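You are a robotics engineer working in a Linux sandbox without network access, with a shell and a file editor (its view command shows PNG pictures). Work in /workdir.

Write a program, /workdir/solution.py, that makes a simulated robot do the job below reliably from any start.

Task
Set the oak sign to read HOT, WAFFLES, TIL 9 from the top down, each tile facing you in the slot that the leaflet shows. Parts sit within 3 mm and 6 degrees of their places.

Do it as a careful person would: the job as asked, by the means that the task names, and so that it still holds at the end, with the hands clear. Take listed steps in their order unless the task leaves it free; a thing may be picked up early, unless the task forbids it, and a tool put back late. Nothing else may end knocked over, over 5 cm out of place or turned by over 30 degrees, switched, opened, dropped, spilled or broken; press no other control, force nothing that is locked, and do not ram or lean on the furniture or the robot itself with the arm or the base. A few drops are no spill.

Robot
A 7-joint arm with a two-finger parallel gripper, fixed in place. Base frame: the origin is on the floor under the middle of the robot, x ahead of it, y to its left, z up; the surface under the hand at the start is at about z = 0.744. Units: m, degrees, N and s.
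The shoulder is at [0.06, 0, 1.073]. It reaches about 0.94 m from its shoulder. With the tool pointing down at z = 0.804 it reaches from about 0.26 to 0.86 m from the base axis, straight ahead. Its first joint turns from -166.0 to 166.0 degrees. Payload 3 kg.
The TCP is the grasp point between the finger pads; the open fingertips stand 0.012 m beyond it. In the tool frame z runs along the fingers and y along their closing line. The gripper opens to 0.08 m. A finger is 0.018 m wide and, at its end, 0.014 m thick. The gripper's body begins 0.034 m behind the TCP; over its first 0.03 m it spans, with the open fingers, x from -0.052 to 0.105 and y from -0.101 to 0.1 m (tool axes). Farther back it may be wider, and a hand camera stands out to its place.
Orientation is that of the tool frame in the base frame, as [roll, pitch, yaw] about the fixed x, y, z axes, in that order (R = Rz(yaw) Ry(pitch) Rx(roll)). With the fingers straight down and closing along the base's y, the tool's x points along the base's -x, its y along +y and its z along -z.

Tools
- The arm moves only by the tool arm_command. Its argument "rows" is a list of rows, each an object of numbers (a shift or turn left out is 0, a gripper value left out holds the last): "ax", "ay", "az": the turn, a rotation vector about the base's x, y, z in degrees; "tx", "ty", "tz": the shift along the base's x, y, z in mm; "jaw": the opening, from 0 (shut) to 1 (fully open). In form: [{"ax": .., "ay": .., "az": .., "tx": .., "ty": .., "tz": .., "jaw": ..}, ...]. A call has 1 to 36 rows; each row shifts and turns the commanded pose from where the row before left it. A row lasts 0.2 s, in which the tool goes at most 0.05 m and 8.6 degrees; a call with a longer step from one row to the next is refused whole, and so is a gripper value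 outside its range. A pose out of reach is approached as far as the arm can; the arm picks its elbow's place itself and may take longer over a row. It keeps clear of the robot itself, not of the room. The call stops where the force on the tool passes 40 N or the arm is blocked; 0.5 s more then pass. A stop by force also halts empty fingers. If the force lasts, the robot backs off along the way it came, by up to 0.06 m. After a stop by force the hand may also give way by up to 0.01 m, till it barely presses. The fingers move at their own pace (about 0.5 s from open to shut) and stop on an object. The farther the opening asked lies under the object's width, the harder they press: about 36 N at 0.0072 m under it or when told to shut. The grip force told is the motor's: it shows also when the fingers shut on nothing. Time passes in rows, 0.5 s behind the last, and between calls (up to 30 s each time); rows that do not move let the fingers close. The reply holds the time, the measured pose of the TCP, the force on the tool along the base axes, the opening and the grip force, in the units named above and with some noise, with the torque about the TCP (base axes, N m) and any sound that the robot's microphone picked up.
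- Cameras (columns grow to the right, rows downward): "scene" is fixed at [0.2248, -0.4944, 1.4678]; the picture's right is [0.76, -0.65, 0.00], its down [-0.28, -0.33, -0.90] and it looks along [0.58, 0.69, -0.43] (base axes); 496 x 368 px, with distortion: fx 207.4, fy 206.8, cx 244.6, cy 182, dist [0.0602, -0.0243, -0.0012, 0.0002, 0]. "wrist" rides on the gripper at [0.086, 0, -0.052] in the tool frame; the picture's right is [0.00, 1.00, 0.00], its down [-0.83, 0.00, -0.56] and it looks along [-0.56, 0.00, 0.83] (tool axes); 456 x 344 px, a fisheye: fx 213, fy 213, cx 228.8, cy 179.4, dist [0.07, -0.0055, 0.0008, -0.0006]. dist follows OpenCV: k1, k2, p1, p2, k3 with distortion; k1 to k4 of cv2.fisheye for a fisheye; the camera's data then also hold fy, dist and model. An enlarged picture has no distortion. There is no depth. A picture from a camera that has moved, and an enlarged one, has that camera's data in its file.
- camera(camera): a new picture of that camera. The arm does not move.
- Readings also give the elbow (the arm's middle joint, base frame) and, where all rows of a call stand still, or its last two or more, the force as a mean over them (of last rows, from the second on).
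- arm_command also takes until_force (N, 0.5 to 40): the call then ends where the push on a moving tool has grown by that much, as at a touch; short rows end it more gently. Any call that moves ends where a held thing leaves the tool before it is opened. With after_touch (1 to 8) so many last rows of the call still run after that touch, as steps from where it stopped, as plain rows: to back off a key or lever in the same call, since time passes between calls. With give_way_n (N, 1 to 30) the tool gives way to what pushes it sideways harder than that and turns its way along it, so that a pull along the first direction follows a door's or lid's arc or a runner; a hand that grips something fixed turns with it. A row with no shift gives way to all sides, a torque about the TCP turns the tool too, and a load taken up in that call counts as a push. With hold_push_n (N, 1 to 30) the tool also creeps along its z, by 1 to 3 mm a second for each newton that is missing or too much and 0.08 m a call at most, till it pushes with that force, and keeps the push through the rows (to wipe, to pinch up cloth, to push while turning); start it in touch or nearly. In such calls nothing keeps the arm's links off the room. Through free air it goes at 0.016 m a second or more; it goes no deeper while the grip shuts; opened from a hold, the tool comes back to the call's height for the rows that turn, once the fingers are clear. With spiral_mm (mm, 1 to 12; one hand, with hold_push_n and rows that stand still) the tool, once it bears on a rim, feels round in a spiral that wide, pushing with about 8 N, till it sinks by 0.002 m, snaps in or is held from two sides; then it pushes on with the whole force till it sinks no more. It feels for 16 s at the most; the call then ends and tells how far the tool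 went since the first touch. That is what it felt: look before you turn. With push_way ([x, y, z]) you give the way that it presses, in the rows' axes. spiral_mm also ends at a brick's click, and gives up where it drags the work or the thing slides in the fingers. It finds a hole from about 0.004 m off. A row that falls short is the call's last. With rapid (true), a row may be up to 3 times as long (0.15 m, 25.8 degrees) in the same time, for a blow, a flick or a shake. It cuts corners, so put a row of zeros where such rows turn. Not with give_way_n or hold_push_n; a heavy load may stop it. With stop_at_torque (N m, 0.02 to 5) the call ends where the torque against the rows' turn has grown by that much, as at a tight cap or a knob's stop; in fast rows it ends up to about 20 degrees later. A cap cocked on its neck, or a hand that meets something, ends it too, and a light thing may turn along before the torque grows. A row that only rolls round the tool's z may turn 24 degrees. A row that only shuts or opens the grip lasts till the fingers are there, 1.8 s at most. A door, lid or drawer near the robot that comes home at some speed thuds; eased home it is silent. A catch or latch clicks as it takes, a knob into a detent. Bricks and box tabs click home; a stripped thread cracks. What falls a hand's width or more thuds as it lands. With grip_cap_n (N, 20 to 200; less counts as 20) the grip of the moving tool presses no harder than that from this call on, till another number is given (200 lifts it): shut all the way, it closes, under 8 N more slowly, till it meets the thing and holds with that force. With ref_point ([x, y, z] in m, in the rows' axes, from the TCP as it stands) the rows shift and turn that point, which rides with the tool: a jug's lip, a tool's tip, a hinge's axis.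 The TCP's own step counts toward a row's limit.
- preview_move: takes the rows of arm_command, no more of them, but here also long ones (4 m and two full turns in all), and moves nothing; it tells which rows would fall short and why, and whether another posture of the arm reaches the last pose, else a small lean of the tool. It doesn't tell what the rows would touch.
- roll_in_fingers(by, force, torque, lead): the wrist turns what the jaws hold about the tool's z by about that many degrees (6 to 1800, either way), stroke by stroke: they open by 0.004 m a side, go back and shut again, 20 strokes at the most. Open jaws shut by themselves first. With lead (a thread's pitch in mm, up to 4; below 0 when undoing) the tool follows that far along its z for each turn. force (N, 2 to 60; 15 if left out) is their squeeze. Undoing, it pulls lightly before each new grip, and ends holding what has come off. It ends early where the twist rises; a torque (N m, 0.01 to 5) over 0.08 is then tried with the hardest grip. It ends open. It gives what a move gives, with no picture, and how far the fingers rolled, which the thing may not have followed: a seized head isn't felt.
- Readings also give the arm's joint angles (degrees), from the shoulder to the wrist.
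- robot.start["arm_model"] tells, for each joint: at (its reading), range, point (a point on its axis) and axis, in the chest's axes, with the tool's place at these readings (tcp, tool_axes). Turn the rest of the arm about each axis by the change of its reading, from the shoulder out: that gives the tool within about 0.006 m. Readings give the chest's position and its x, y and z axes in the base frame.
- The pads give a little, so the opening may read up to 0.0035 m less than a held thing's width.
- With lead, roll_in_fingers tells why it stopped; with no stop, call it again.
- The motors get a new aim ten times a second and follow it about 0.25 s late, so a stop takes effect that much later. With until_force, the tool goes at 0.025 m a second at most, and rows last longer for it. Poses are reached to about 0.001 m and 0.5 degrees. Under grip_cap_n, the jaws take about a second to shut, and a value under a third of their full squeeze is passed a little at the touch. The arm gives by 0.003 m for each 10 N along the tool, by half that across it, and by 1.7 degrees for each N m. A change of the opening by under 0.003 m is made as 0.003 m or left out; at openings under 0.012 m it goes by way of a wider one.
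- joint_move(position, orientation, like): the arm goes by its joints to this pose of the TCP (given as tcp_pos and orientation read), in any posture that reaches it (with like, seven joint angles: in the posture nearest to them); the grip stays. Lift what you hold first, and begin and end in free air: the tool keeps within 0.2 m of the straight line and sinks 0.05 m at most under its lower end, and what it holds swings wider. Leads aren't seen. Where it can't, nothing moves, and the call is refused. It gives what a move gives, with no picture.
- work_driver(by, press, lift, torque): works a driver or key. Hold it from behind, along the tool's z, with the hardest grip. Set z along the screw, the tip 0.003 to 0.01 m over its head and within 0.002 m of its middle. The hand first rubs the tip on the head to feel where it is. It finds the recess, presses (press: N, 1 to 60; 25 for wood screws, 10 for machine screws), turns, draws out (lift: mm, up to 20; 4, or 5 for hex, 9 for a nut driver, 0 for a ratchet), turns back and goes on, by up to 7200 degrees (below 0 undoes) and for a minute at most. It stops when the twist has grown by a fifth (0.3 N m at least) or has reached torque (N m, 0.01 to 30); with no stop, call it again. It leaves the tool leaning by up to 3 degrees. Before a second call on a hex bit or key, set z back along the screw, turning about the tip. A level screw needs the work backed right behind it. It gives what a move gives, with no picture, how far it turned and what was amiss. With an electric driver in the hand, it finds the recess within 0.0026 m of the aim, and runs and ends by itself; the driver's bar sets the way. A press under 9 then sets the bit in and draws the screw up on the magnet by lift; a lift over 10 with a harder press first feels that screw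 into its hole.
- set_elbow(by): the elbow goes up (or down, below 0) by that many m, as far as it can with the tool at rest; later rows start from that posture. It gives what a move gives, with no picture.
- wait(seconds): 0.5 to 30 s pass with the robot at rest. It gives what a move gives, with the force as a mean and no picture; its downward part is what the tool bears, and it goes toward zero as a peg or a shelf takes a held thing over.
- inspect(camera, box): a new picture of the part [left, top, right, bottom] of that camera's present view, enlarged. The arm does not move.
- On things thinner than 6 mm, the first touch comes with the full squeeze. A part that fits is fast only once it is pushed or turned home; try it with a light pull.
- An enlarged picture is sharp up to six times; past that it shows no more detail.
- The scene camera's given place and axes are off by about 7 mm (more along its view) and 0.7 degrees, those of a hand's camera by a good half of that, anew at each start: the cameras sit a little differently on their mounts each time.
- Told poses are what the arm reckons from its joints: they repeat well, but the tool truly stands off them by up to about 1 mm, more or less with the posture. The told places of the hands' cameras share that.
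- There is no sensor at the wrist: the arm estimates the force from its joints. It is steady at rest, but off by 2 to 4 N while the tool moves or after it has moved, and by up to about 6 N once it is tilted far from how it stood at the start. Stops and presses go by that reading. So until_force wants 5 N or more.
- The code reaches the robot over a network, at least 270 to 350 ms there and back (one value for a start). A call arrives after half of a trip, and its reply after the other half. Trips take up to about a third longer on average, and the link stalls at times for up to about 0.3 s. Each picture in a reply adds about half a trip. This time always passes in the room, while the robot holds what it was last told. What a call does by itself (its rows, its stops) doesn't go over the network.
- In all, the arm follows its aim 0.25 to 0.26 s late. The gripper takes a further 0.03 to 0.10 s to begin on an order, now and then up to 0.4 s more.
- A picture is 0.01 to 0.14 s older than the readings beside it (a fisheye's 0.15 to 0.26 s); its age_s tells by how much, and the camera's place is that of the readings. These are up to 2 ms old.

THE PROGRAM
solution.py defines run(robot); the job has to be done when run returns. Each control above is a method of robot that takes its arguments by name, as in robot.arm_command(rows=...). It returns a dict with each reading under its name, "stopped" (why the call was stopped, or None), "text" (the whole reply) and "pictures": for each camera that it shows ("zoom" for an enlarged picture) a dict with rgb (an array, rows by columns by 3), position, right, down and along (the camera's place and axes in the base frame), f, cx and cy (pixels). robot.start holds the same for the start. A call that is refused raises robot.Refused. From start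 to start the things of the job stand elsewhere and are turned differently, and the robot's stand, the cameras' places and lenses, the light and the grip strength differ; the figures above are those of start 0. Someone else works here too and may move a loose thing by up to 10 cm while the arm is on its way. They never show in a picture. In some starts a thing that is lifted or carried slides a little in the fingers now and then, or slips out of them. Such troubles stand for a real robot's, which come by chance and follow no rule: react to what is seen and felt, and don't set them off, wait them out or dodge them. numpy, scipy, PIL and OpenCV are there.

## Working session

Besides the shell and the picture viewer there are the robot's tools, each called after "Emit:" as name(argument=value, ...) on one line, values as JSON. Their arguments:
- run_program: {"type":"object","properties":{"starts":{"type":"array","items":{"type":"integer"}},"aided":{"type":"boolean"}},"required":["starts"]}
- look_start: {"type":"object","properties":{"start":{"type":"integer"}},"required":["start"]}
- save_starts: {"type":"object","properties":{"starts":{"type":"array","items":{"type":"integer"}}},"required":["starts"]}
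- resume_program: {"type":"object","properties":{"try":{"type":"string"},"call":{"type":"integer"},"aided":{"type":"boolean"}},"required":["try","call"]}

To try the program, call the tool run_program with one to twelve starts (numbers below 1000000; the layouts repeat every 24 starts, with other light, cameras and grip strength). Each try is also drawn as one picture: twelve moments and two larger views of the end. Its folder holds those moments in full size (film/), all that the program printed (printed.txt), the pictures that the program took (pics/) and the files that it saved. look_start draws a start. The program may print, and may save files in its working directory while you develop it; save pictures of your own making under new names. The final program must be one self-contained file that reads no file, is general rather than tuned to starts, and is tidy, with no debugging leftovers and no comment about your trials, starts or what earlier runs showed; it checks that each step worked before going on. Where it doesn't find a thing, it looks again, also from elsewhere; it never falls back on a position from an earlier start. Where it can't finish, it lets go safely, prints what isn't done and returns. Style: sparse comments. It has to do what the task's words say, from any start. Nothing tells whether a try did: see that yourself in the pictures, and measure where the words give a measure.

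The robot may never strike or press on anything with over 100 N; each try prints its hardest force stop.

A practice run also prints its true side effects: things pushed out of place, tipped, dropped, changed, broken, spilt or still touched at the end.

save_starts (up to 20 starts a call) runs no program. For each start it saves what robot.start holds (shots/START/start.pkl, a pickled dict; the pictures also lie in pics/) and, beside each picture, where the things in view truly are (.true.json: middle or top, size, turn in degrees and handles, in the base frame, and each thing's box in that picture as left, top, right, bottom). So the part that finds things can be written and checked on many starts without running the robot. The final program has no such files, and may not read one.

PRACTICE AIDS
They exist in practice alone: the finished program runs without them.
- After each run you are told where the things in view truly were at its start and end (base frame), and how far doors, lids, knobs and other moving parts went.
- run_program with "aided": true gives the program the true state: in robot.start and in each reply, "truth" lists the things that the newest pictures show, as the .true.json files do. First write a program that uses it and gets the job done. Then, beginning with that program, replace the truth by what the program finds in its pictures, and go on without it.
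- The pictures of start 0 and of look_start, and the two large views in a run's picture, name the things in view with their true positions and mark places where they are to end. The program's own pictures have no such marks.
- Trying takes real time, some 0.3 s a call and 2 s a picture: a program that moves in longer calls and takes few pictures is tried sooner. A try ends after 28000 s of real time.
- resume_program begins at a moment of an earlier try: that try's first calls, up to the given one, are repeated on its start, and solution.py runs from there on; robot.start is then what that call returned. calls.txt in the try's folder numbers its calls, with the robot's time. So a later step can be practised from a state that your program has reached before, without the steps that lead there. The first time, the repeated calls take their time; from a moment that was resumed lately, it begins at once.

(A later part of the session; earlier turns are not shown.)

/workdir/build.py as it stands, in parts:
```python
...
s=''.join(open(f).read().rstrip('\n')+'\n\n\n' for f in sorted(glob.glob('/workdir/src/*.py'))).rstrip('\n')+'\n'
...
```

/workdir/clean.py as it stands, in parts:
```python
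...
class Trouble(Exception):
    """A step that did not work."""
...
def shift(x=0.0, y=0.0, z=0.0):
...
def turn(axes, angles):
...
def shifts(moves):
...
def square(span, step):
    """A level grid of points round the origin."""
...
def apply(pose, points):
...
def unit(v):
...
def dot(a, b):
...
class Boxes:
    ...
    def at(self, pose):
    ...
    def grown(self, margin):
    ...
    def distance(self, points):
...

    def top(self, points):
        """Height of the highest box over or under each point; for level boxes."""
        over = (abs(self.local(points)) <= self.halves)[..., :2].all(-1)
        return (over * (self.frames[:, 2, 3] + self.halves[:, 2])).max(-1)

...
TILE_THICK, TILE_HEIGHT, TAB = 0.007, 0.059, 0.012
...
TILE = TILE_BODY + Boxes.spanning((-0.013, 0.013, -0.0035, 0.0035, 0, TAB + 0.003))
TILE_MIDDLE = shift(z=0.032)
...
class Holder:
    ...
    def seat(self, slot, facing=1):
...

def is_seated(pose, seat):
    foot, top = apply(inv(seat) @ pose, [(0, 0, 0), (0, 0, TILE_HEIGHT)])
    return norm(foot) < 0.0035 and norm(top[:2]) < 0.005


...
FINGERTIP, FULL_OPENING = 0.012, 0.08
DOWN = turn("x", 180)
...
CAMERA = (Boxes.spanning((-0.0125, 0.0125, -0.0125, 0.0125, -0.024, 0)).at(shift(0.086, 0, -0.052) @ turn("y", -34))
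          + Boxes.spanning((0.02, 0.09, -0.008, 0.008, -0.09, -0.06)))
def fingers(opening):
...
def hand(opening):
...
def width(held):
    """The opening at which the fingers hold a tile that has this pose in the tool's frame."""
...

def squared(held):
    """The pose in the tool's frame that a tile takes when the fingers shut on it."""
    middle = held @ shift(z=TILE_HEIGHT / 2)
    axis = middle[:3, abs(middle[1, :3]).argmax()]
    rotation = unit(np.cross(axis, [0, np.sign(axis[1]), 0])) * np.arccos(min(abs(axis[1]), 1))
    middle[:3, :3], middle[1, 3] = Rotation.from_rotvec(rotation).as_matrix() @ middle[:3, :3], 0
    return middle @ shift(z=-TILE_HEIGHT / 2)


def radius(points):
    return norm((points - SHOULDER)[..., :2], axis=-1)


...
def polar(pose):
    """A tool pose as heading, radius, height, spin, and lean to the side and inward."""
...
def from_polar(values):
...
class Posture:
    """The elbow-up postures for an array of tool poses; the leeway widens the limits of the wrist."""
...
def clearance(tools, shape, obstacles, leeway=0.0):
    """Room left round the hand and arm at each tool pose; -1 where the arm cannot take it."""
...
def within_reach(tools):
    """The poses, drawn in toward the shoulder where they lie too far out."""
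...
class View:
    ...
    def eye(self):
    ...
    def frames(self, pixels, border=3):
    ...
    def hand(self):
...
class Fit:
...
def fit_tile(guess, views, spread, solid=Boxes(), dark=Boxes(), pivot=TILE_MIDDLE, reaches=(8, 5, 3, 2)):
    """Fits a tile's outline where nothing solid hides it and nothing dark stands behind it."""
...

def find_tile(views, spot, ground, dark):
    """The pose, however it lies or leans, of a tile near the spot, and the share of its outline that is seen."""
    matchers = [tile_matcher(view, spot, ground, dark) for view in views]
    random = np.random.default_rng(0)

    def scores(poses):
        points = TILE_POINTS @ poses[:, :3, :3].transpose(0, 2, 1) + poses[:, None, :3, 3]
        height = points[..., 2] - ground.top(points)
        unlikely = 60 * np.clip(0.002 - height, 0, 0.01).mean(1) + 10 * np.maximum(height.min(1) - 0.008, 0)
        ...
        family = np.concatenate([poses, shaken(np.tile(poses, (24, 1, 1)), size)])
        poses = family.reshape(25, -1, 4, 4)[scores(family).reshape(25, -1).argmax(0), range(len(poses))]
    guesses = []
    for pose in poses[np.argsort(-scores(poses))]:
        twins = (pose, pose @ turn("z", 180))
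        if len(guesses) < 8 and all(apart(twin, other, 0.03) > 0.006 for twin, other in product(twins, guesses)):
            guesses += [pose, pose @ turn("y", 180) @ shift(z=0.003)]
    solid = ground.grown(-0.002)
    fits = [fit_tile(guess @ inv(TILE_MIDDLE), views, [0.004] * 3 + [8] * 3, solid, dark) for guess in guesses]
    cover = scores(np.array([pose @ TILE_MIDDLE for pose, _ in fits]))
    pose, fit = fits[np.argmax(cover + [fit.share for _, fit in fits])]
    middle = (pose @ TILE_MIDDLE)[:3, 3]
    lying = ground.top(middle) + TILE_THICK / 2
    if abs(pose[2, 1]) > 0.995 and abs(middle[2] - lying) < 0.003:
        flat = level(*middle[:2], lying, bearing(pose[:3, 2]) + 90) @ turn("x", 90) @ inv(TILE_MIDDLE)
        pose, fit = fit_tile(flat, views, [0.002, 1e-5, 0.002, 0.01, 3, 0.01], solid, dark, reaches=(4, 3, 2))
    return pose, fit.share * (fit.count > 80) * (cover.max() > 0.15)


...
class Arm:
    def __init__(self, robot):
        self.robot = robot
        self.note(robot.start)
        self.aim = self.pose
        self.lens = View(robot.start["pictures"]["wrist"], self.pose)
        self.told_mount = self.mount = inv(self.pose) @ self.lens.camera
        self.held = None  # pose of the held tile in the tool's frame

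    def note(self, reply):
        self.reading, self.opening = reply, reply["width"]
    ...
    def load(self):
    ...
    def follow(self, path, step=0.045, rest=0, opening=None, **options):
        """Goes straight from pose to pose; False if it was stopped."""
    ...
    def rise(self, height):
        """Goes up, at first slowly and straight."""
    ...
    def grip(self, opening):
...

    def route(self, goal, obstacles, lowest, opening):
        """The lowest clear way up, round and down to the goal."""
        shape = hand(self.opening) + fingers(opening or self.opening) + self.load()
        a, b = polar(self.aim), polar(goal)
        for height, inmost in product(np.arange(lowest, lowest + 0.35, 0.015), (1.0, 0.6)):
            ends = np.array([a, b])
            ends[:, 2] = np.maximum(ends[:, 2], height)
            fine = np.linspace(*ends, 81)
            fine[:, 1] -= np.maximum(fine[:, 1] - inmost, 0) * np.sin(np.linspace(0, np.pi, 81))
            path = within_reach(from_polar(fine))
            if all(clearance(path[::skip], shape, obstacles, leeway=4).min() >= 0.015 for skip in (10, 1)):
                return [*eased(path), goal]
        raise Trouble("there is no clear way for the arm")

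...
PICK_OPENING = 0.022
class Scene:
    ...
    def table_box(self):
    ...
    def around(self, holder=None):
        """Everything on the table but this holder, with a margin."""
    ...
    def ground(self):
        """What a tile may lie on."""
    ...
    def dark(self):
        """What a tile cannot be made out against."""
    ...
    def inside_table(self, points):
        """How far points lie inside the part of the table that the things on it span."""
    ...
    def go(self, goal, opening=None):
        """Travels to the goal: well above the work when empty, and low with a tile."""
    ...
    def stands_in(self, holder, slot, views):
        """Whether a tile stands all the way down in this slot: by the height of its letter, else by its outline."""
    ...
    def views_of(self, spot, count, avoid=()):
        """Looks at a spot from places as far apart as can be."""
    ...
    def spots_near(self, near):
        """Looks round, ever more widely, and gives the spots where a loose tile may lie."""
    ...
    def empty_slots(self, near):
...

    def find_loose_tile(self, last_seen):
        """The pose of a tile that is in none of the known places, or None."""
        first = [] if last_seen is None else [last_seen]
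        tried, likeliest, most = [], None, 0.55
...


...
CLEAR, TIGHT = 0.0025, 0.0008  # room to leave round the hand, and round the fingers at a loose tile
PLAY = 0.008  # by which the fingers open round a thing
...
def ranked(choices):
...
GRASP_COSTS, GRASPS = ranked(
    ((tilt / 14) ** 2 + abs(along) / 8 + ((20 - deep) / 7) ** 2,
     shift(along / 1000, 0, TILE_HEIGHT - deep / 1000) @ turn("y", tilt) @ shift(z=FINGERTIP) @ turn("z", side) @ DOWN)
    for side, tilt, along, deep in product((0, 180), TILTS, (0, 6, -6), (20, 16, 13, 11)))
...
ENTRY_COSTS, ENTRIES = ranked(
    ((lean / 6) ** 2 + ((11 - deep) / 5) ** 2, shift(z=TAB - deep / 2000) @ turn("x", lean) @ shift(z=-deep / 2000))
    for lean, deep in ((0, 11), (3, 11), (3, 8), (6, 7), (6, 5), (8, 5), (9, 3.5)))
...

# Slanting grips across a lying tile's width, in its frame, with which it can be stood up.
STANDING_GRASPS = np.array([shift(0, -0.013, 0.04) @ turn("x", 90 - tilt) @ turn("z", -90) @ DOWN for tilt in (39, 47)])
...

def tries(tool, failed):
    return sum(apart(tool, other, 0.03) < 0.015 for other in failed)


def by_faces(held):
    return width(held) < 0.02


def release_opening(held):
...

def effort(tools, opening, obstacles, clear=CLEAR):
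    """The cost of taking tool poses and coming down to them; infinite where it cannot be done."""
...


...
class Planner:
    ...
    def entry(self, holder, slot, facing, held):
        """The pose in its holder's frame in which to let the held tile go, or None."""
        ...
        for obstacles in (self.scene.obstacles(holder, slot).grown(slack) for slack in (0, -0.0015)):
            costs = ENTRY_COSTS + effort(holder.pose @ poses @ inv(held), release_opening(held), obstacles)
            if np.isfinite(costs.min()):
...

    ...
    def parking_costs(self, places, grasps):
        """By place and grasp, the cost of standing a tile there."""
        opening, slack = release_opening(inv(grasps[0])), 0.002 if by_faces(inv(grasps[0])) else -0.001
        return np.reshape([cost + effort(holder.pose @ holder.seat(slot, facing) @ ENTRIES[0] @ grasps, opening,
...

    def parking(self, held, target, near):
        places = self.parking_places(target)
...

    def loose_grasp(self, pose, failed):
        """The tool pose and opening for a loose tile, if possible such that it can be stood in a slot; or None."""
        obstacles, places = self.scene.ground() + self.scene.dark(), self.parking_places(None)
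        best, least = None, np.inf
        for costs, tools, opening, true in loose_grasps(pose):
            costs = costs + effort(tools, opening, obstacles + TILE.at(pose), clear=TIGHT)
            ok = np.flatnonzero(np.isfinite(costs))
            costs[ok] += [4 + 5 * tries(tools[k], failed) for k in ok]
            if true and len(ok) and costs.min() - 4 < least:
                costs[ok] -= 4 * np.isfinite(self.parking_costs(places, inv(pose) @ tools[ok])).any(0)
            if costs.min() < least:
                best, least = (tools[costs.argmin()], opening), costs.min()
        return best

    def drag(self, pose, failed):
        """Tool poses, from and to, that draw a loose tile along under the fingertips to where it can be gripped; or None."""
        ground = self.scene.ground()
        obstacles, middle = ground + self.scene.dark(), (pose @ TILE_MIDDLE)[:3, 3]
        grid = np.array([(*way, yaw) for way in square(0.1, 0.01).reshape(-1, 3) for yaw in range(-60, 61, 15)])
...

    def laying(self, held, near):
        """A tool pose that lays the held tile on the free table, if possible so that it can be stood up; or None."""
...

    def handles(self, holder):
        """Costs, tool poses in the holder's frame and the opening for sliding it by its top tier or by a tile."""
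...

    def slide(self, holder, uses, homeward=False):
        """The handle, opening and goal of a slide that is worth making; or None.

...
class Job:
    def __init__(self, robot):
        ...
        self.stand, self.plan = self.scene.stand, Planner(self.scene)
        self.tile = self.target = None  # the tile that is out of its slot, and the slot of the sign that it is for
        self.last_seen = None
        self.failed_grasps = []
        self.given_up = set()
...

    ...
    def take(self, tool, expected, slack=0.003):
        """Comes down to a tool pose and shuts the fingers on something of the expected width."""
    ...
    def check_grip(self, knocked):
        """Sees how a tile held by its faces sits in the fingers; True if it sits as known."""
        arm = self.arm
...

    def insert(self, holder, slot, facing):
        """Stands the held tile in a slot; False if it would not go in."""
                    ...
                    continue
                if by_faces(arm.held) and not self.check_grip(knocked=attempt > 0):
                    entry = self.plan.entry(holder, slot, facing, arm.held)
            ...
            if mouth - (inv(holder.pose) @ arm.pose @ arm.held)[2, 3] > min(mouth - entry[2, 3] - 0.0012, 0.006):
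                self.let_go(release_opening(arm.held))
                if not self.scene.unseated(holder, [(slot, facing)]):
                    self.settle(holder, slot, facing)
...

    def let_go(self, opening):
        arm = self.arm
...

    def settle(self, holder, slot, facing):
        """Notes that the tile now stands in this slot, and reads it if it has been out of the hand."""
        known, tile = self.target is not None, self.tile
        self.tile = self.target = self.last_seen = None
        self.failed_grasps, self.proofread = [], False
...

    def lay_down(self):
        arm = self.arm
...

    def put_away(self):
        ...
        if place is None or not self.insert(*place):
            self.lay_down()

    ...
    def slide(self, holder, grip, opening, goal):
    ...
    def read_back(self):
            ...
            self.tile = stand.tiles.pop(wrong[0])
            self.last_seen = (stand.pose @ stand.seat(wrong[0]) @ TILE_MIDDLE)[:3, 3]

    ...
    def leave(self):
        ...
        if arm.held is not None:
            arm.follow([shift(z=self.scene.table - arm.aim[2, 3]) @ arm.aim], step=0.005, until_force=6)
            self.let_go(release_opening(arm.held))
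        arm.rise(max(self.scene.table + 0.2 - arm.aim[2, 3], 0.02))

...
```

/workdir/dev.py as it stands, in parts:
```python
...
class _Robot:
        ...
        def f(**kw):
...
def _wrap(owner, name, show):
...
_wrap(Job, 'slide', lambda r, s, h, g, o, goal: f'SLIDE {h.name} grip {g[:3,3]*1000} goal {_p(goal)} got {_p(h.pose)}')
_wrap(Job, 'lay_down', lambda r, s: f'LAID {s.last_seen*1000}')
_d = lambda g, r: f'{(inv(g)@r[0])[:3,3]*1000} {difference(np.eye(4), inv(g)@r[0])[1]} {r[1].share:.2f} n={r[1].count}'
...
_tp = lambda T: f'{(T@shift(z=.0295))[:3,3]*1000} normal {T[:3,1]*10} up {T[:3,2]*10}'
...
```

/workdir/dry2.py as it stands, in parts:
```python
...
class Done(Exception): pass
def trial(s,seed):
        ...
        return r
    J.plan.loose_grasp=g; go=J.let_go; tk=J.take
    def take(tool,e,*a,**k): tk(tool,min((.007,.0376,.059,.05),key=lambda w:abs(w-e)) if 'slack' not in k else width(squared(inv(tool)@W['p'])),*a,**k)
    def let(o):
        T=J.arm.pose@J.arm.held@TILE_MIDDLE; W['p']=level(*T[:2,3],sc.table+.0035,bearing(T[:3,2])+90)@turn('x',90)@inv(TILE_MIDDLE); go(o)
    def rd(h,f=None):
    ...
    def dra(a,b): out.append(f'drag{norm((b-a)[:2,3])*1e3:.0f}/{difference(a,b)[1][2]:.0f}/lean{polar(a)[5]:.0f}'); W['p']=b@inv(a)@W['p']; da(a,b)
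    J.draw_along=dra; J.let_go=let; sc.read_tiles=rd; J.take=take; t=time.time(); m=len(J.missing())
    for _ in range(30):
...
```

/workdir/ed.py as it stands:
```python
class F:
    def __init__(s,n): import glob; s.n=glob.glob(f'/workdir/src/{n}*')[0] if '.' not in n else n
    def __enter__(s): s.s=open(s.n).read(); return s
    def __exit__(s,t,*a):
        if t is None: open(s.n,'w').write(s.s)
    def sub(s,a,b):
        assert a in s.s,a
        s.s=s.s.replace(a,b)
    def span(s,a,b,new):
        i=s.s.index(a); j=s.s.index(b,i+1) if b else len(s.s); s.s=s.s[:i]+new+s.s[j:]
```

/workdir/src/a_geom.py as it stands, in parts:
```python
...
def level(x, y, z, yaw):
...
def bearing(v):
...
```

```bash
cd /workdir && cp -r src src_bak19 && cat > p1.py <<'EOF'
from ed import F
with F('a') as f:
    f.span('def squared(held):','def radius(points):','''def aligned(pose, k):
    """A tile's pose, turned about its middle till one of its axes lies along axis k of the frame."""
    middle = pose @ shift(z=TILE_HEIGHT / 2)
    axis = middle[:3, abs(middle[k, :3]).argmax()]
    rotation = unit(np.cross(axis, np.sign(axis[k]) * np.eye(3)[k])) * np.arccos(min(abs(axis[k]), 1))
    middle[:3, :3] = Rotation.from_rotvec(rotation).as_matrix() @ middle[:3, :3]
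    return middle @ shift(z=-TILE_HEIGHT / 2)


def squared(held):
    """The pose in the tool's frame that a tile takes when the fingers shut on it."""
    held = aligned(held, 1)
    return shift(y=-apply(held, [0, 0, TILE_HEIGHT / 2])[1]) @ held


''')
    f.sub('''    def top(self, points):''','''    def bottom(self):
        return (self.frames[:, 2, 3] - dot(abs(self.frames[:, 2, :3]), self.halves)).min()

    def top(self, points):''')
with F('b') as f:
    f.sub('def find_tile(views, spot, ground, dark):','def find_tile(views, spot, ground, dark, expected):')
    f.span('''    fits = [fit_tile(guess @ inv(TILE_MIDDLE)''','''    return pose, fit.share * (fit.count > 80)''','''    guesses = [guess @ inv(TILE_MIDDLE) for guess in guesses] + [expected]
    fits = [fit_tile(guess, views, [0.004] * 3 + [8] * 3, solid, dark) for guess in guesses]
    cover = scores(np.array([pose @ TILE_MIDDLE for pose, _ in fits]))
    pose, fit = fits[np.argmax(cover + [fit.share for _, fit in fits])]
    resting = aligned(pose, 2)
    gap = TILE.at(resting).bottom() - ground.top(middle_of(pose))
    if abs(pose[2, :3]).max() > 0.995 and abs(gap) < 0.003:
        up = abs(resting[2, :3]) > 0.5
        spread = np.r_[np.where(up, 1e-5, 0.002), np.where(up, 3, 0.01)]
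        pose, fit = fit_tile(shift(z=-gap) @ resting, views, spread, solid, dark, reaches=(4, 3, 2))
''')
with F('a') as f:
    f.sub('''def is_seated(pose, seat):''','''def middle_of(tile_pose):
    return (tile_pose @ TILE_MIDDLE)[:3, 3]


def is_seated(pose, seat):''')
with F('c') as f:
    f.sub("fingers(opening or self.opening) + self.load()\n","fingers(opening or self.opening) + self.load().grown(0.006)\n")
with F('d') as f:
    f.span('''    def find_loose_tile(self, last_seen):''',None,'''    def find_loose_tile(self, last_known):
        """The pose of a tile that is in none of the known places, or None."""
        near = middle_of(last_known)
        was_down = TILE.gap(last_known[None], self.ground())[0] < 0.01
        tried, likeliest, most = [], None, 0.55
        for spot in chain([near] * int(was_down), self.spots_near(near)):
            earlier = [view for other, views in tried if norm(spot - other) < 0.03 for view in views]
            views = self.views_of(spot, 3, earlier) if len(earlier) <= 3 and 0.3 < radius(spot) < 1.0 else []
            if not views:
                continue
            tried.append((spot, views))
            for holder, slot in self.empty_slots(spot):
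                if self.stands_in(holder, slot, views):
                    return holder.pose @ holder.seat(slot)
            pose, share = find_tile(views + earlier, spot, self.ground(), self.dark(), last_known)
            if share > 0.7:
                return pose
            if share > most:
                likeliest, most = pose, share
        return likeliest


''')
with F('e') as f:
    f.span("# Slanting grips across",'''def tries(tool''','''# A slanting grip across a lying tile's width, in its frame, with which it can be stood up.
LYING = shift(z=TILE_THICK / 2) @ turn("x", -90) @ inv(TILE_MIDDLE)
RAISING_GRASP = shift(0, -0.013, 0.046) @ turn("x", 63) @ turn("z", 90) @ DOWN
DRAG_OPENING = 0.012


def loose_grasps(pose):
    """Costs, tool poses and openings for taking a tile however it lies: across its width, faces or length."""
    if pose[2, 2] > 0.95:
        yield GRASP_COSTS, pose @ GRASPS, PICK_OPENING
    holds = ([(0, 0, z) for z in (0.046, 0.035, 0.022)],
             [(x, 0, z) for x in (-0.009, 0, 0.009) for z in (0.049, 0.034, 0.02)] + [(0, 0, 0.008)],
             [(x, 0, TILE_HEIGHT / 2) for x in (0, 0.007, -0.007)])
    for axis, points in enumerate(holds):
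        for levelled in ((1, 0.5, 0) if abs(pose[2, axis]) > 0.05 else (1,)):
            for askew, side in product((0, 18, -18), (1, -1)):
                closing = side * apply(turn("z", askew), unit(pose[:3, axis] * [1, 1, levelled]))
                misfit = np.degrees(np.arccos(min(abs(closing @ pose[:3, axis]), 1)))
                if misfit > 30 or abs(closing[2]) > 0.6:
                    continue
                upright = np.eye(4)
                ahead = unit(np.cross(closing, [0, 0, -1]))
                upright[:3, :3] = np.c_[ahead, closing, np.cross(ahead, closing)]
                extent = width(inv(upright) @ pose)
                for play in (0.012, 0.005):
                    choices = []
                    for tilt, point, deep in product((0, 15, -15, 27, -27, 39, -39, 47, -47), points, (0.002, 0.007)):
                        lowest = FINGERTIP * np.cos(np.radians(tilt)) + 0.009 * np.sin(np.radians(abs(tilt)))
                        tool = shift(*apply(pose, point)) @ shift(z=lowest - deep) @ upright @ turn("y", tilt)
                        off_middle = 40 * norm(np.subtract(point, TILE_MIDDLE[:3, 3]))
                        choices.append(((tilt / 40) ** 2 + (misfit / 10) ** 2 + off_middle + 0.012 / play - 100 * deep, tool))
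                    yield *ranked(choices), min(extent + play, FULL_OPENING)


''')
    f.span('def by_faces(held):','def effort(','''def from_above(held):
    """Whether a tile is held as it has to be for a slot: by its faces and from its top."""
    return width(held) < 0.02 and held[2, 2] < -0.6


def headroom(held):
    """How far the hand stays above the table if the held tile is stood on it."""
    return hand(FULL_OPENING).at(inv(held)).bottom() if held[2, 2] < -0.2 else 0.0


''')
    f.sub("release_opening(held), obstacles)","TILE_THICK + PLAY, obstacles)")
    f.span('''        opening, slack = release_opening(inv(grasps[0]))''','''    def parking(self''','''        return np.reshape([cost + effort(holder.pose @ holder.seat(slot, facing) @ ENTRIES[0] @ grasps, TILE_THICK + PLAY,
                                         self.scene.obstacles(holder, slot).grown(0.002))
                           for (holder, slot, facing), cost in places.items()], (len(places), len(grasps)))

''')
    f.span('''    def loose_grasp(self''','''    def drag(self''','''    def loose_grasp(self, pose, failed):
        """The tool pose and opening for a loose tile, if possible such that it can be stood up; or None."""
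        obstacles = self.scene.ground() + self.scene.dark() + TILE.at(pose)
        best, least = None, np.inf
        for costs, tools, opening in loose_grasps(pose):
            for cost, tool in zip(costs + effort(tools, opening, obstacles, clear=TIGHT), tools):
                if cost < least:
                    held = squared(inv(tool) @ pose)
                    cost += 5 * tries(tool, failed)
                    cost += 0 if from_above(held) else np.interp(headroom(held), (0.004, 0.005, 0.018), (6, 3, 2))
                if cost < least:
                    best, least = (tool, opening), cost
        return best

''')
    f.sub("obstacles, middle = ground + self.scene.dark(), (pose @ TILE_MIDDLE)[:3, 3]","obstacles, middle = ground + self.scene.dark(), middle_of(pose)")
    f.span('''    def laying(self''','''    def handles(self''','''    def on_table(self, held, near, rests, retakes):
        """The tool pose that sets the held tile on the free table, where one of the retakes can follow; or None.

        The rests are costs and poses of the tile, and the retakes are tool poses, both relative to the place.
        """
        scene = self.scene
        spots = square(0.6, 0.025).reshape(-1, 3) + [*near[:2], scene.table]
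        room = np.minimum(scene.around().distance(spots).min(1), scene.inside_table(spots) + 0.04)
        usable = (room > 0.045) & (radius(spots) > 0.37) & (radius(spots) < 0.78)
        places = shifts(spots[usable])[:, None] @ [turn("z", yaw) for yaw in range(0, 360, 20)]
        costs = 2 * norm(spots - near, axis=1)[usable, None] + 60 * np.maximum(0.08 - room[usable, None], 0)
        obstacles = scene.around().grown(0.008) + scene.table_box()
        again = effort(places[:, :, None] @ retakes, 0.06, obstacles, TIGHT).min(2, initial=10)
        costs = (costs + again + (np.roll(again, 1, axis=1) + np.roll(again, -1, axis=1)) / 4).ravel()
        opening = min(width(held) + 2 * PLAY, FULL_OPENING)
        rest_costs, rests = ranked((cost, shift(z=-(TILE + fingers(opening).at(inv(held))).at(pose).bottom()) @ pose)
                                   for cost, pose in rests)
        best, least = None, np.inf
        for batch in np.array_split(np.argsort(costs), 40):
            if costs[batch].min(initial=np.inf) < least:
                tools = places.reshape(-1, 1, 4, 4)[batch] @ rests @ inv(held)
                sideways = np.cross(unit(tools[..., :3, 3] * [1, 1, 0]), tools[..., :3, 2])[..., 2]
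                total = costs[batch, None] + rest_costs + 3 * sideways ** 2 + effort(shift(z=0.001) @ tools, opening, obstacles, TIGHT)
                if total.min() < least:
                    best, least = tools.reshape(-1, 4, 4)[total.argmin()], total.min()
        return best

    def standing(self, held, near):
        return self.on_table(held, near, [(0, np.eye(4))], GRASPS[:2]) if headroom(held) > 0.004 else None

    def laying(self, held, near):
        rests = [((lean / 20) ** 2, turn(axis, lean) @ LYING @ turn("z", side))
                 for axis, lean, side in product("xy", (0, 20, -20, 40, -40, 65, -65), (0, 180))]
        return self.on_table(held, near, rests, [LYING @ RAISING_GRASP])

''')
with F('c') as f:
    f.sub('''        self.held = None  # pose of the held tile in the tool's frame
''','''        self.held = None  # pose of the held tile in the tool's frame
        self.left_at = None  # pose in which a tile was last known to be, once it is out of the hand
''')
    f.sub('''            self.held = None
            raise Trouble("a tile slipped out of the fingers")''','''            self.left_at, self.held = self.pose @ self.held, None
            raise Trouble("a tile slipped out of the fingers")''')
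    f.sub('''    def route(self''','''    def set_down(self, goal):
        """Comes down gently, to the goal or till the held tile touches."""
        for _ in range(2):
            if self.follow([goal], step=0.002, until_force=6):
                break

    def let_go(self, opening, height):
        self.left_at, self.held = self.pose @ self.held, None
        self.grip(min(opening, FULL_OPENING))
        self.rise(height)

    def route(self''')
with F('f') as f:
    f.sub("        self.last_seen = None\n        self.failed","        self.failed")
    f.sub('Sees how a tile held by its faces sits','Sees how the tile sits')
    f.sub("if by_faces(arm.held) and not self.check_grip","if not self.check_grip")
    f.sub("                self.let_go(release_opening(arm.held))\n                if not self.scene.unseated","                arm.let_go(TILE_THICK + PLAY, 0.06)\n                if not self.scene.unseated")
    f.span("    def let_go(self, opening):","    def settle(","")
    f.sub("self.tile = self.target = self.last_seen = None","self.tile = self.target = None")
    f.span("    def lay_down(self):","    def slide(self","""    def put_down(self, upright):
        \"\"\"Sets the held tile on the table for a new grip: upright if that is wanted and can be done, else flat.\"\"\"
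        arm, plan = self.arm, self.plan
        tools = (way(arm.held, arm.pose[:3, 3]) for way in [plan.standing] * upright + [plan.laying])
        tool = next((tool for tool in tools if tool is not None), None)
        if tool is None:
            raise Trouble("there is no free place for the tile")
        self.scene.go(within_reach(shift(z=0.03) @ tool)[0])
        arm.set_down(shift(z=-0.0005) @ tool)
        self.target = None
        arm.let_go(arm.opening + 2 * PLAY, 0.09)

    def put_away(self):
        \"\"\"Brings the held tile to the sign, else to a free slot for a new grip, else onto the table.\"\"\"
        arm, plan = self.arm, self.plan
        as_known = bool(abs(arm.opening - width(arm.held)) < 0.003)
        place = self.stand, self.target, 1
        if self.target is None or self.target in self.stand.tiles or plan.entry(*place, arm.held) is None:
            place = plan.parking(arm.held, self.target, arm.pose[:3, 3]) if as_known and from_above(arm.held) else None
        if place is None or not self.insert(*place):
            self.put_down(upright=as_known)

    def retrieve(self):
        \"\"\"Finds the tile that is neither in the hand nor in a known slot, and picks it up or draws it clear.\"\"\"
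        arm, scene = self.arm, self.scene
        self.target = None
        pose = arm.left_at = scene.find_loose_tile(arm.left_at)
        if pose is None:
            return self.abandon("was not found")
        for holder, slot in scene.empty_slots(middle_of(pose)):
            if is_seated(pose, holder.pose @ holder.seat(slot)):
                return self.settle(holder, slot, 1)
        grasp = self.plan.loose_grasp(pose, self.failed_grasps)
        drag = None if grasp else self.plan.drag(pose, self.failed_grasps)
        if not (grasp or drag) or len(self.failed_grasps) > 15:
            return self.abandon("could not be picked up")
        self.failed_grasps.append((grasp or drag)[0])
        if drag:
            return self.draw_along(*drag)
        tool, opening = grasp
        scene.go(within_reach(shift(z=0.06) @ tool)[0], opening)
        self.take(tool, width(inv(tool) @ pose), slack=0.03)
        arm.held = squared(inv(arm.pose) @ pose)
        return arm.rise(0.04)

    def draw_along(self, press, goal):
        arm = self.arm
        self.scene.go(within_reach(shift(z=0.04) @ press)[0], DRAG_OPENING)
        arm.follow([shift(z=0.015) @ press, shift(z=-0.003) @ press], step=0.004, until_force=6)
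        arm.follow([shift(z=arm.aim[2, 3] - goal[2, 3]) @ goal], step=0.005, hold_push_n=8)
        arm.left_at = arm.pose @ inv(press) @ arm.left_at
        arm.rise(0.06)

    def abandon(self, why):
        print(f"A loose {self.tile.letter} {why}.")
        self.tile, self.failed_grasps = None, []

""")
    f.sub("self.last_seen = (stand.pose @ stand.seat(wrong[0]) @ TILE_MIDDLE)[:3, 3]","self.arm.left_at = stand.pose @ stand.seat(wrong[0])")
    f.sub("self.lay_down()","self.put_down(upright=False)")
    f.span("            arm.follow([shift(z=self.scene.table - arm.aim","        arm.rise(max(","""            arm.set_down(shift(z=self.scene.table - arm.aim[2, 3]) @ arm.aim)
            arm.let_go(arm.opening + PLAY, 0.06)
""")
with F('dev.py') as f:
    f.sub("_wrap(Job, 'lay_down', lambda r, s: f'LAID {s.last_seen*1000}')","_wrap(Job, 'put_down', lambda r, s: f'LAID {_tp(s.arm.left_at)} polar {polar(s.arm.aim)}')")
EOF
python p1.py && python build.py && grep -n "last_seen\|release_opening\|by_faces\|STANDING" clean.py; cat build.py; python - <<'EOF'
from lg import *
g=LYING@RAISING_GRASP
print(g, LYING, hand(.05).at(g).bottom(), CAMERA.at(g).bottom(), headroom(inv(RAISING_GRASP)))
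EOF
```

```text
1948 lines
import sys,glob
s=''.join(open(f).read().rstrip('\n')+'\n\n\n' for f in sorted(glob.glob('/workdir/src/*.py'))).rstrip('\n')+'\n'
open('/workdir/clean.py','w').write(s)
if 'final' not in sys.argv: s+='\nEXTRA='+repr(open('/workdir/extra.py').read())+open('/workdir/dev.py').read()
compile(s,'solution.py','exec'); open('/workdir/solution.py','w').write(s); print(len(s.split('\n')),'lines')
[[ 0.    1.    0.    0.  ]
 [ 0.89 -0.   -0.45  0.01]
 [-0.45  0.   -0.89  0.02]
 [ 0.    0.    0.    1.  ]] [[ 1.    0.    0.    0.  ]
 [ 0.    0.    1.   -0.03]
 [ 0.   -1.    0.    0.  ]
 [ 0.    0.    0.    1.  ]] 0.0017220072120836642 0.012856409940951663 0.019189252231005392
```

```bash
cd /workdir && python - <<'EOF'
from ed import F
with F('dry2.py') as f:
    f.sub("go=J.let_go;","go=J.arm.let_go;")
    f.span("    def let(o):","    def rd(","""    def let(o,h):
        T=J.arm.pose@J.arm.held
        if T[2,2]>.99:
            W['p']=T
            if h>.07: pl=polar(J.arm.aim); out.append(f'UP(r{pl[1]:.2f} lean {pl[4]:.0f},{pl[5]:.0f})')
        else: T=T@TILE_MIDDLE; W['p']=level(*T[:2,3],sc.table+.0035,bearing(T[:3,2])+90)@turn('x',90)@inv(TILE_MIDDLE); out.append('FLAT')
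        go(o,h)
""")
    f.sub("J.let_go=let","J.arm.let_go=let")
EOF
(OMP_NUM_THREADS=1 timeout 560 python dry2.py 1 > d1.txt 2>&1 &  OMP_NUM_THREADS=1 timeout 560 python dry2.py 2 > d2.txt 2>&1; wait); cat d1.txt d2.txt | cut -c1-230
```

```text
0 1000 left 3 r=0.71 z=23 x-47 FLAT x27 UP(r0.53 lean -9,62) y90 (park rack2) 9 cpu 3
1 1001 left 13 r=0.64 z=22 drag10/-15/lean-0 x0 FLAT x27 UP(r0.48 lean -50,-39) y90 (park rack4) O cpu 4
25 1025 left 11 r=0.79 z=22 x0 FLAT x27 UP(r0.50 lean -49,-40) y90 (park rack4) E cpu 3
2 1002 left 9 r=0.51 z=3 z-0 FLAT x27 there is no clear way for the arm cpu 15
3 1003 left 5 r=0.57 z=3 x27 UP(r0.46 lean 61,14) y90 (park rack2) F cpu 2
4 1004 left 11 r=0.79 z=22 x-14 FLAT x-15 FLAT x27 there is no clear way for the arm cpu 9
5 1005 left 7 r=0.67 z=22 drag14/-15/lean-0 z-0 FLAT x27 UP(r0.42 lean 38,50) y90 (park rack8) L cpu 4
101 1101 left 4 r=0.66 z=22 z0 FLAT x27 UP(r0.43 lean -44,-45) y90 (park rack2) T cpu 3
30 1030 left 6 r=0.62 z=3 x27 there is no clear way for the arm cpu 8
/workdir/dry2.py:16: RuntimeWarning: invalid value encountered in arcsin
  if r: q=inv(p)@r[0]; out.append('xyz'[abs(q[:3,1]).argmax()]+f'{np.degrees(np.arcsin(-q[2,2])):.0f}')
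31 1031 left 13 r=0.72 z=3 z-0 FLAT x27 UP(r0.48 lean -40,-49) ynan (park rack0) O cpu 3
8 1008 left 5 r=0.62 z=3 x27 UP(r0.55 lean -31,55) y90 (park rack2) S cpu 3
9 1009 left 11 r=0.83 z=3 A loose A could not be picked up. cpu 1
33 1033 left 9 r=0.68 z=3 z0 FLAT x27 there is no clear way for the arm cpu 13
57 1057 left 12 r=0.38 z=22 x0 FLAT x27 UP(r0.51 lean 26,58) y90 (park rack8) T cpu 3
10 1010 left 10 r=0.76 z=22 z-0 FLAT x27 UP(r0.53 lean -50,39) y90 (park rack4) F cpu 3
11 1011 left 5 r=0.63 z=3 x27 UP(r0.51 lean 12,62) y90 (park rack2) E cpu 2
12 1012 left 11 r=0.91 z=3 A loose L could not be picked up. cpu 1
13 1013 left 3 r=0.56 z=22 x0 FLAT x27 UP(r0.44 lean -42,-47) y90 (park rack7) 9 cpu 3
38 1038 left 7 r=0.51 z=3 x15 there is no clear way for the arm cpu 18
39 1039 left 8 r=0.63 z=3 x27 UP(r0.44 lean 46,-44) y90 (park rack4) F cpu 3
16 1016 left 9 r=0.71 z=3 A loose S could not be picked up. cpu 2
41 1041 left 13 r=0.73 z=3 z0 FLAT x27 UP(r0.48 lean 52,-36) y90 (park rack4) H cpu 3
18 1018 left 13 r=0.51 z=3 x15 UP(r0.52 lean 57,-49) y63 (park stand1) H cpu 2
19 1019 left 5 r=0.57 z=3 A loose S could not be picked up. cpu 2
20 1020 left 12 r=0.56 z=3 z-0 FLAT x27 UP(r0.57 lean -48,41) y90 (park rack4) O cpu 3
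21 1021 left 3 r=0.74 z=22 x27 UP(r0.74 lean 63,-7) y90 (park rack2) I cpu 2
46 1046 left 1 r=0.64 z=3 x27 UP(r0.53 lean -0,63) y90 (park rack2) I cpu 2
23 1023 left 4 r=0.73 z=3 z-0 FLAT x27 UP(r0.44 lean 48,-41) y90 (park rack2) 9 cpu 2
0 2000 left 4 r=0.80 z=3 x14 FLAT x27 UP(r0.47 lean 48,-40) y90 (park rack2) I cpu 3
1 2001 left 1 r=0.40 z=3 z-0 FLAT x15 UP(r0.48 lean -41,-63) y90 (park rack7) 9 cpu 3
25 2025 left 7 r=0.57 z=3 x15 UP(r0.51 lean -58,-47) y90 (park rack4) L cpu 2
2 2002 left 12 r=0.47 z=3 x47 UP(r0.50 lean 28,33) y90 (park rack4) O cpu 3
3 2003 left 12 r=0.66 z=22 z0 FLAT x27 UP(r0.45 lean 62,-13) y90 (park rack4) O cpu 3
4 2004 left 10 r=0.77 z=3 z0 FLAT z-0 FLAT z-0 FLAT x14 there is no clear way for the arm cpu 8
5 2005 left 5 r=0.74 z=22 x27 UP(r0.44 lean 39,50) y90 (park rack8) W cpu 3
101 2101 left 6 r=0.56 z=3 A loose E could not be picked up. cpu 2
/workdir/dry2.py:16: RuntimeWarning: invalid value encountered in arcsin
  if r: q=inv(p)@r[0]; out.append('xyz'[abs(q[:3,1]).argmax()]+f'{np.degrees(np.arcsin(-q[2,2])):.0f}')
30 2030 left 1 r=0.76 z=22 z-0 FLAT x27 UP(r0.60 lean 46,-43) ynan (park rack1) I cpu 2
31 2031 left 9 r=0.83 z=3 x-15 FLAT x27 UP(r0.45 lean -39,-49) y90 (park rack0) S+16 cpu 3
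8 2008 left 10 r=0.60 z=3 x27 UP(r0.51 lean 52,-35) y90 (park rack4) F cpu 2
9 2009 left 13 r=0.78 z=3 x-27 FLAT x27 UP(r0.39 lean 27,57) ynan (park rack8) T cpu 3
33 2033 left 13 r=0.84 z=3 A loose T could not be picked up. cpu 1
57 2057 left 10 r=0.70 z=22 z0 FLAT x27 UP(r0.48 lean 26,57) y90 (park rack8) F cpu 3
10 2010 left 11 r=0.93 z=3 A loose L could not be picked up. cpu 1
11 2011 left 10 r=0.84 z=3 A loose W could not be picked up. cpu 1
12 2012 left 13 r=0.80 z=3 x-15 FLAT x27 UP(r0.47 lean 59,22) ynan (park rack4) H cpu 3
13 2013 left 7 r=0.65 z=22 z0 FLAT x27 UP(r0.43 lean -40,-49) y90 (park rack4) A cpu 4
38 2038 left 14 r=0.49 z=3 x27 UP(r0.45 lean 63,1) y90 (park rack4) H cpu 2
39 2039 left 13 r=0.62 z=22 drag76/-30/lean0 z-0 FLAT x27 UP(r0.44 lean 48,-41) y90 (park rack4) H cpu 4
16 2016 left 3 r=0.74 z=22 x27 UP(r0.59 lean 60,-20) y90 (park rack2) [2:62/27] T cpu 2
41 2041 left 8 r=0.87 z=3 x37 FLAT x27 there is no clear way for the arm cpu 13
18 2018 left 5 r=0.58 z=3 z-0 FLAT z0 FLAT z-0 FLAT x15 UP(r0.50 lean 58,-47) y63 (park rack2) F cpu 4
19 2019 left 5 r=0.61 z=22 z-0 FLAT x27 UP(r0.56 lean -20,60) ynan (park rack0) S cpu 3
20 2020 left 1 r=0.69 z=22 x27 UP(r0.60 lean 57,-28) y90 (park rack5) I cpu 2
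21 2021 left 11 r=0.77 z=22 x0 FLAT x27 UP(r0.76 lean 59,-23) ynan (park rack4) F cpu 2
46 2046 left 4 r=0.71 z=22 x0 FLAT x27 UP(r0.49 lean -5,63) y90 (park rack2) L cpu 3
23 2023 left 7 r=0.64 z=22 A loose S could not be picked up. cpu 3
```

```bash
cd /workdir && cat > t5.py <<'EOF'
from dry2 import *
import clean
ro=Arm.route; seen=set()
def route(s,goal,obs,lowest,opening):
    try: return ro(s,goal,obs,lowest,opening)
    except Trouble:
        k=str(polar(goal))
        if k not in seen:
            seen.add(k); a,b=polar(s.aim),polar(goal); print('A',a,'B',b)
            for h in (lowest,lowest+.06,lowest+.15):
                e=np.array([a,b]); e[:,2]=np.maximum(e[:,2],h); path=within_reach(from_polar(np.linspace(*e,21)))
                print(np.round(clearance(path,hand(s.opening)+s.load().grown(.006),obs,4)*1000).astype(int), np.round(Posture(path).roll[::4]))
        raise
Arm.route=route
for s,k in ((2,1002),(4,1004),(30,1030),(33,1033),(38,1038),(4,2004),(41,2041)): trial(s,k)
EOF
python t5.py
```

```text
A [-26.87   0.49   0.81 -83.13  26.81   3.23] B [-30.35   0.49   0.83  40.35  40.79 -48.01]
[   30    30    30    30    28    26    24    22 -1000 -1000 -1000    14    13    12    12    12    13    15    17    20    24] [ -94. -135. -174.  147.  108.   69.]
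[   30    30    30    30    30    30    30    30 -1000 -1000 -1000    30    30    30    30    30    30    30    30    28    30] [ -88. -127. -170.  150.  112.   73.]
[   30    30    30    30    30    30    30    30    30 -1000 -1000 -1000    30    30    30    30    30    30    30    30    30] [ -81. -116. -155.  163.  121.   84.]
2 1002 left 9 r=0.51 z=3 z-0 FLAT x27 there is no clear way for the arm cpu 14
A [  51.09    0.53    0.79 -121.09   23.12  -13.94] B [ 49.88   0.56   0.81  40.12  40.6  -48.18]
[   30    30    30    30    30 -1000 -1000 -1000 -1000 -1000 -1000 -1000 -1000 -1000 -1000 -1000 -1000    15    17    20    21] [ -66. -104. -143.  169.  121.   76.]
[   30    30    30    30    30    30    30 -1000 -1000 -1000 -1000 -1000 -1000 -1000    30    30    30    30    30    30    30] [ -64. -102. -141.  172.  125.   79.]
[   30    30    30    30    30    30    30    30    30    30    30 -1000 -1000 -1000    30    30    30    30    30    30    30] [ -55.  -98. -137.  177.  132.   88.]
4 1004 left 11 r=0.79 z=22 x-14 FLAT x-15 FLAT x27 there is no clear way for the arm cpu 9
A [ 3.14  0.64  0.8  14.24 -6.64 26.17] B [ 46.08   0.45   0.82  43.92  43.7  -45.38]
[   30    30    24    20    20 -1000 -1000 -1000 -1000    12    11    11    10     7 -1000 -1000 -1000    14    15    19    24] [-145. -159.  172.  140.  103.   57.]
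[   30    30    30    30    30    30 -1000 -1000 -1000 -1000    30    25    17    13     8    10    14    18    26    30    30] [-145. -159.  176.  142.  106.   63.]
[   30    30    30    30    30    30 -1000 -1000 -1000 -1000 -1000    30    30    30    30    30    30    30    30    30    30] [-146. -158. -178.  148.  113.   78.]
30 1030 left 6 r=0.62 z=3 x27 there is no clear way for the arm cpu 8
A [  5.16   0.45   0.81 -95.16  26.89  -2.43] B [ 10.95   0.43   0.83  39.05  39.69 -48.92]
[   15    19    21    26    29    27    25    23 -1000 -1000 -1000    15    14    13    13    13    14    15    17    20    24] [ -94. -129. -169.  149.  105.   63.]
[   30    30    30    30    30    30    30    30 -1000 -1000 -1000    30    30    30    30    30    30    30    30    30    30] [ -85. -125. -166.  153.  111.   68.]
[   30    30    30    30    30    30    30    30    30 -1000 -1000 -1000    30    30    30    30    30    30    30    30    30] [ -74. -112. -154.  163.  122.   82.]
33 1033 left 9 r=0.68 z=3 z0 FLAT x27 there is no clear way for the arm cpu 13
A [ -35.5     0.5     0.8  -213.89   -8.36  -12.45] B [-30.99   0.52   0.82  40.99  49.2  -56.61]
[   30    30    30    30    30    30    30 -1000 -1000 -1000 -1000 -1000 -1000 -1000 -1000 -1000 -1000    16    16    19    24] [ 102.   20.  -57. -131.  129.   56.]
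[   30    30    30    30    30    30    30 -1000 -1000 -1000 -1000 -1000 -1000 -1000 -1000 -1000 -1000    30    30    30    30] [ 102.   20.  -57. -130.  134.   60.]
[   30    30    30    30    30    30    30    30    30    30 -1000 -1000 -1000 -1000 -1000 -1000    30    30    30    30    30] [  96.   20.  -57. -128.  144.   71.]
38 1038 left 7 r=0.51 z=3 x15 there is no clear way for the arm cpu 18
A [  50.96    0.53    0.79 -122.96   12.59   -8.16] B [ 80.3    0.46   0.81 -30.3  -37.84 -64.76]
[   22    21     9    -5   -16   -27   -39   -46   -56 -1000 -1000 -1000 -1000 -1000 -1000 -1000 -1000 -1000 -1000 -1000    24] [-45. -37. -33. -35. -38.  32.]
[   30    23     9    -4   -16   -27   -32   -35   -36 -1000 -1000 -1000 -1000 -1000 -1000 -1000 -1000 -1000 -1000 -1000    30] [-42. -37. -32. -33. -36.  25.]
[   30    30    30    30    30    30    30    30    30    30 -1000 -1000 -1000 -1000 -1000 -1000 -1000 -1000 -1000 -1000 -1000] [-33. -37. -32. -31. -34.   2.]
4 2004 left 10 r=0.77 z=3 z0 FLAT z-0 FLAT z-0 FLAT x14 there is no clear way for the arm cpu 7
A [  18.08    0.43    0.8  -108.08   25.67   -8.38] B [ 25.73   0.4    0.82  44.27  43.98 -45.11]
[   30    30    30    30    30    29    27    25 -1000 -1000 -1000    17    15    14    13    13    14    15    17    20    24] [ -84. -122. -171.  140.   94.   54.]
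[   30    30    30    30    30    30    30    30 -1000 -1000 -1000    30    30    30    30    30    30    30    30    30    30] [ -81. -119. -167.  145.  100.   60.]
[   30    30    30    30    30    30    30    30    30 -1000 -1000 -1000    30    30    30    30    30    30    30    29    30] [ -67. -110. -154.  162.  119.   78.]
41 2041 left 8 r=0.87 z=3 x37 FLAT x27 there is no clear way for the arm cpu 15
```

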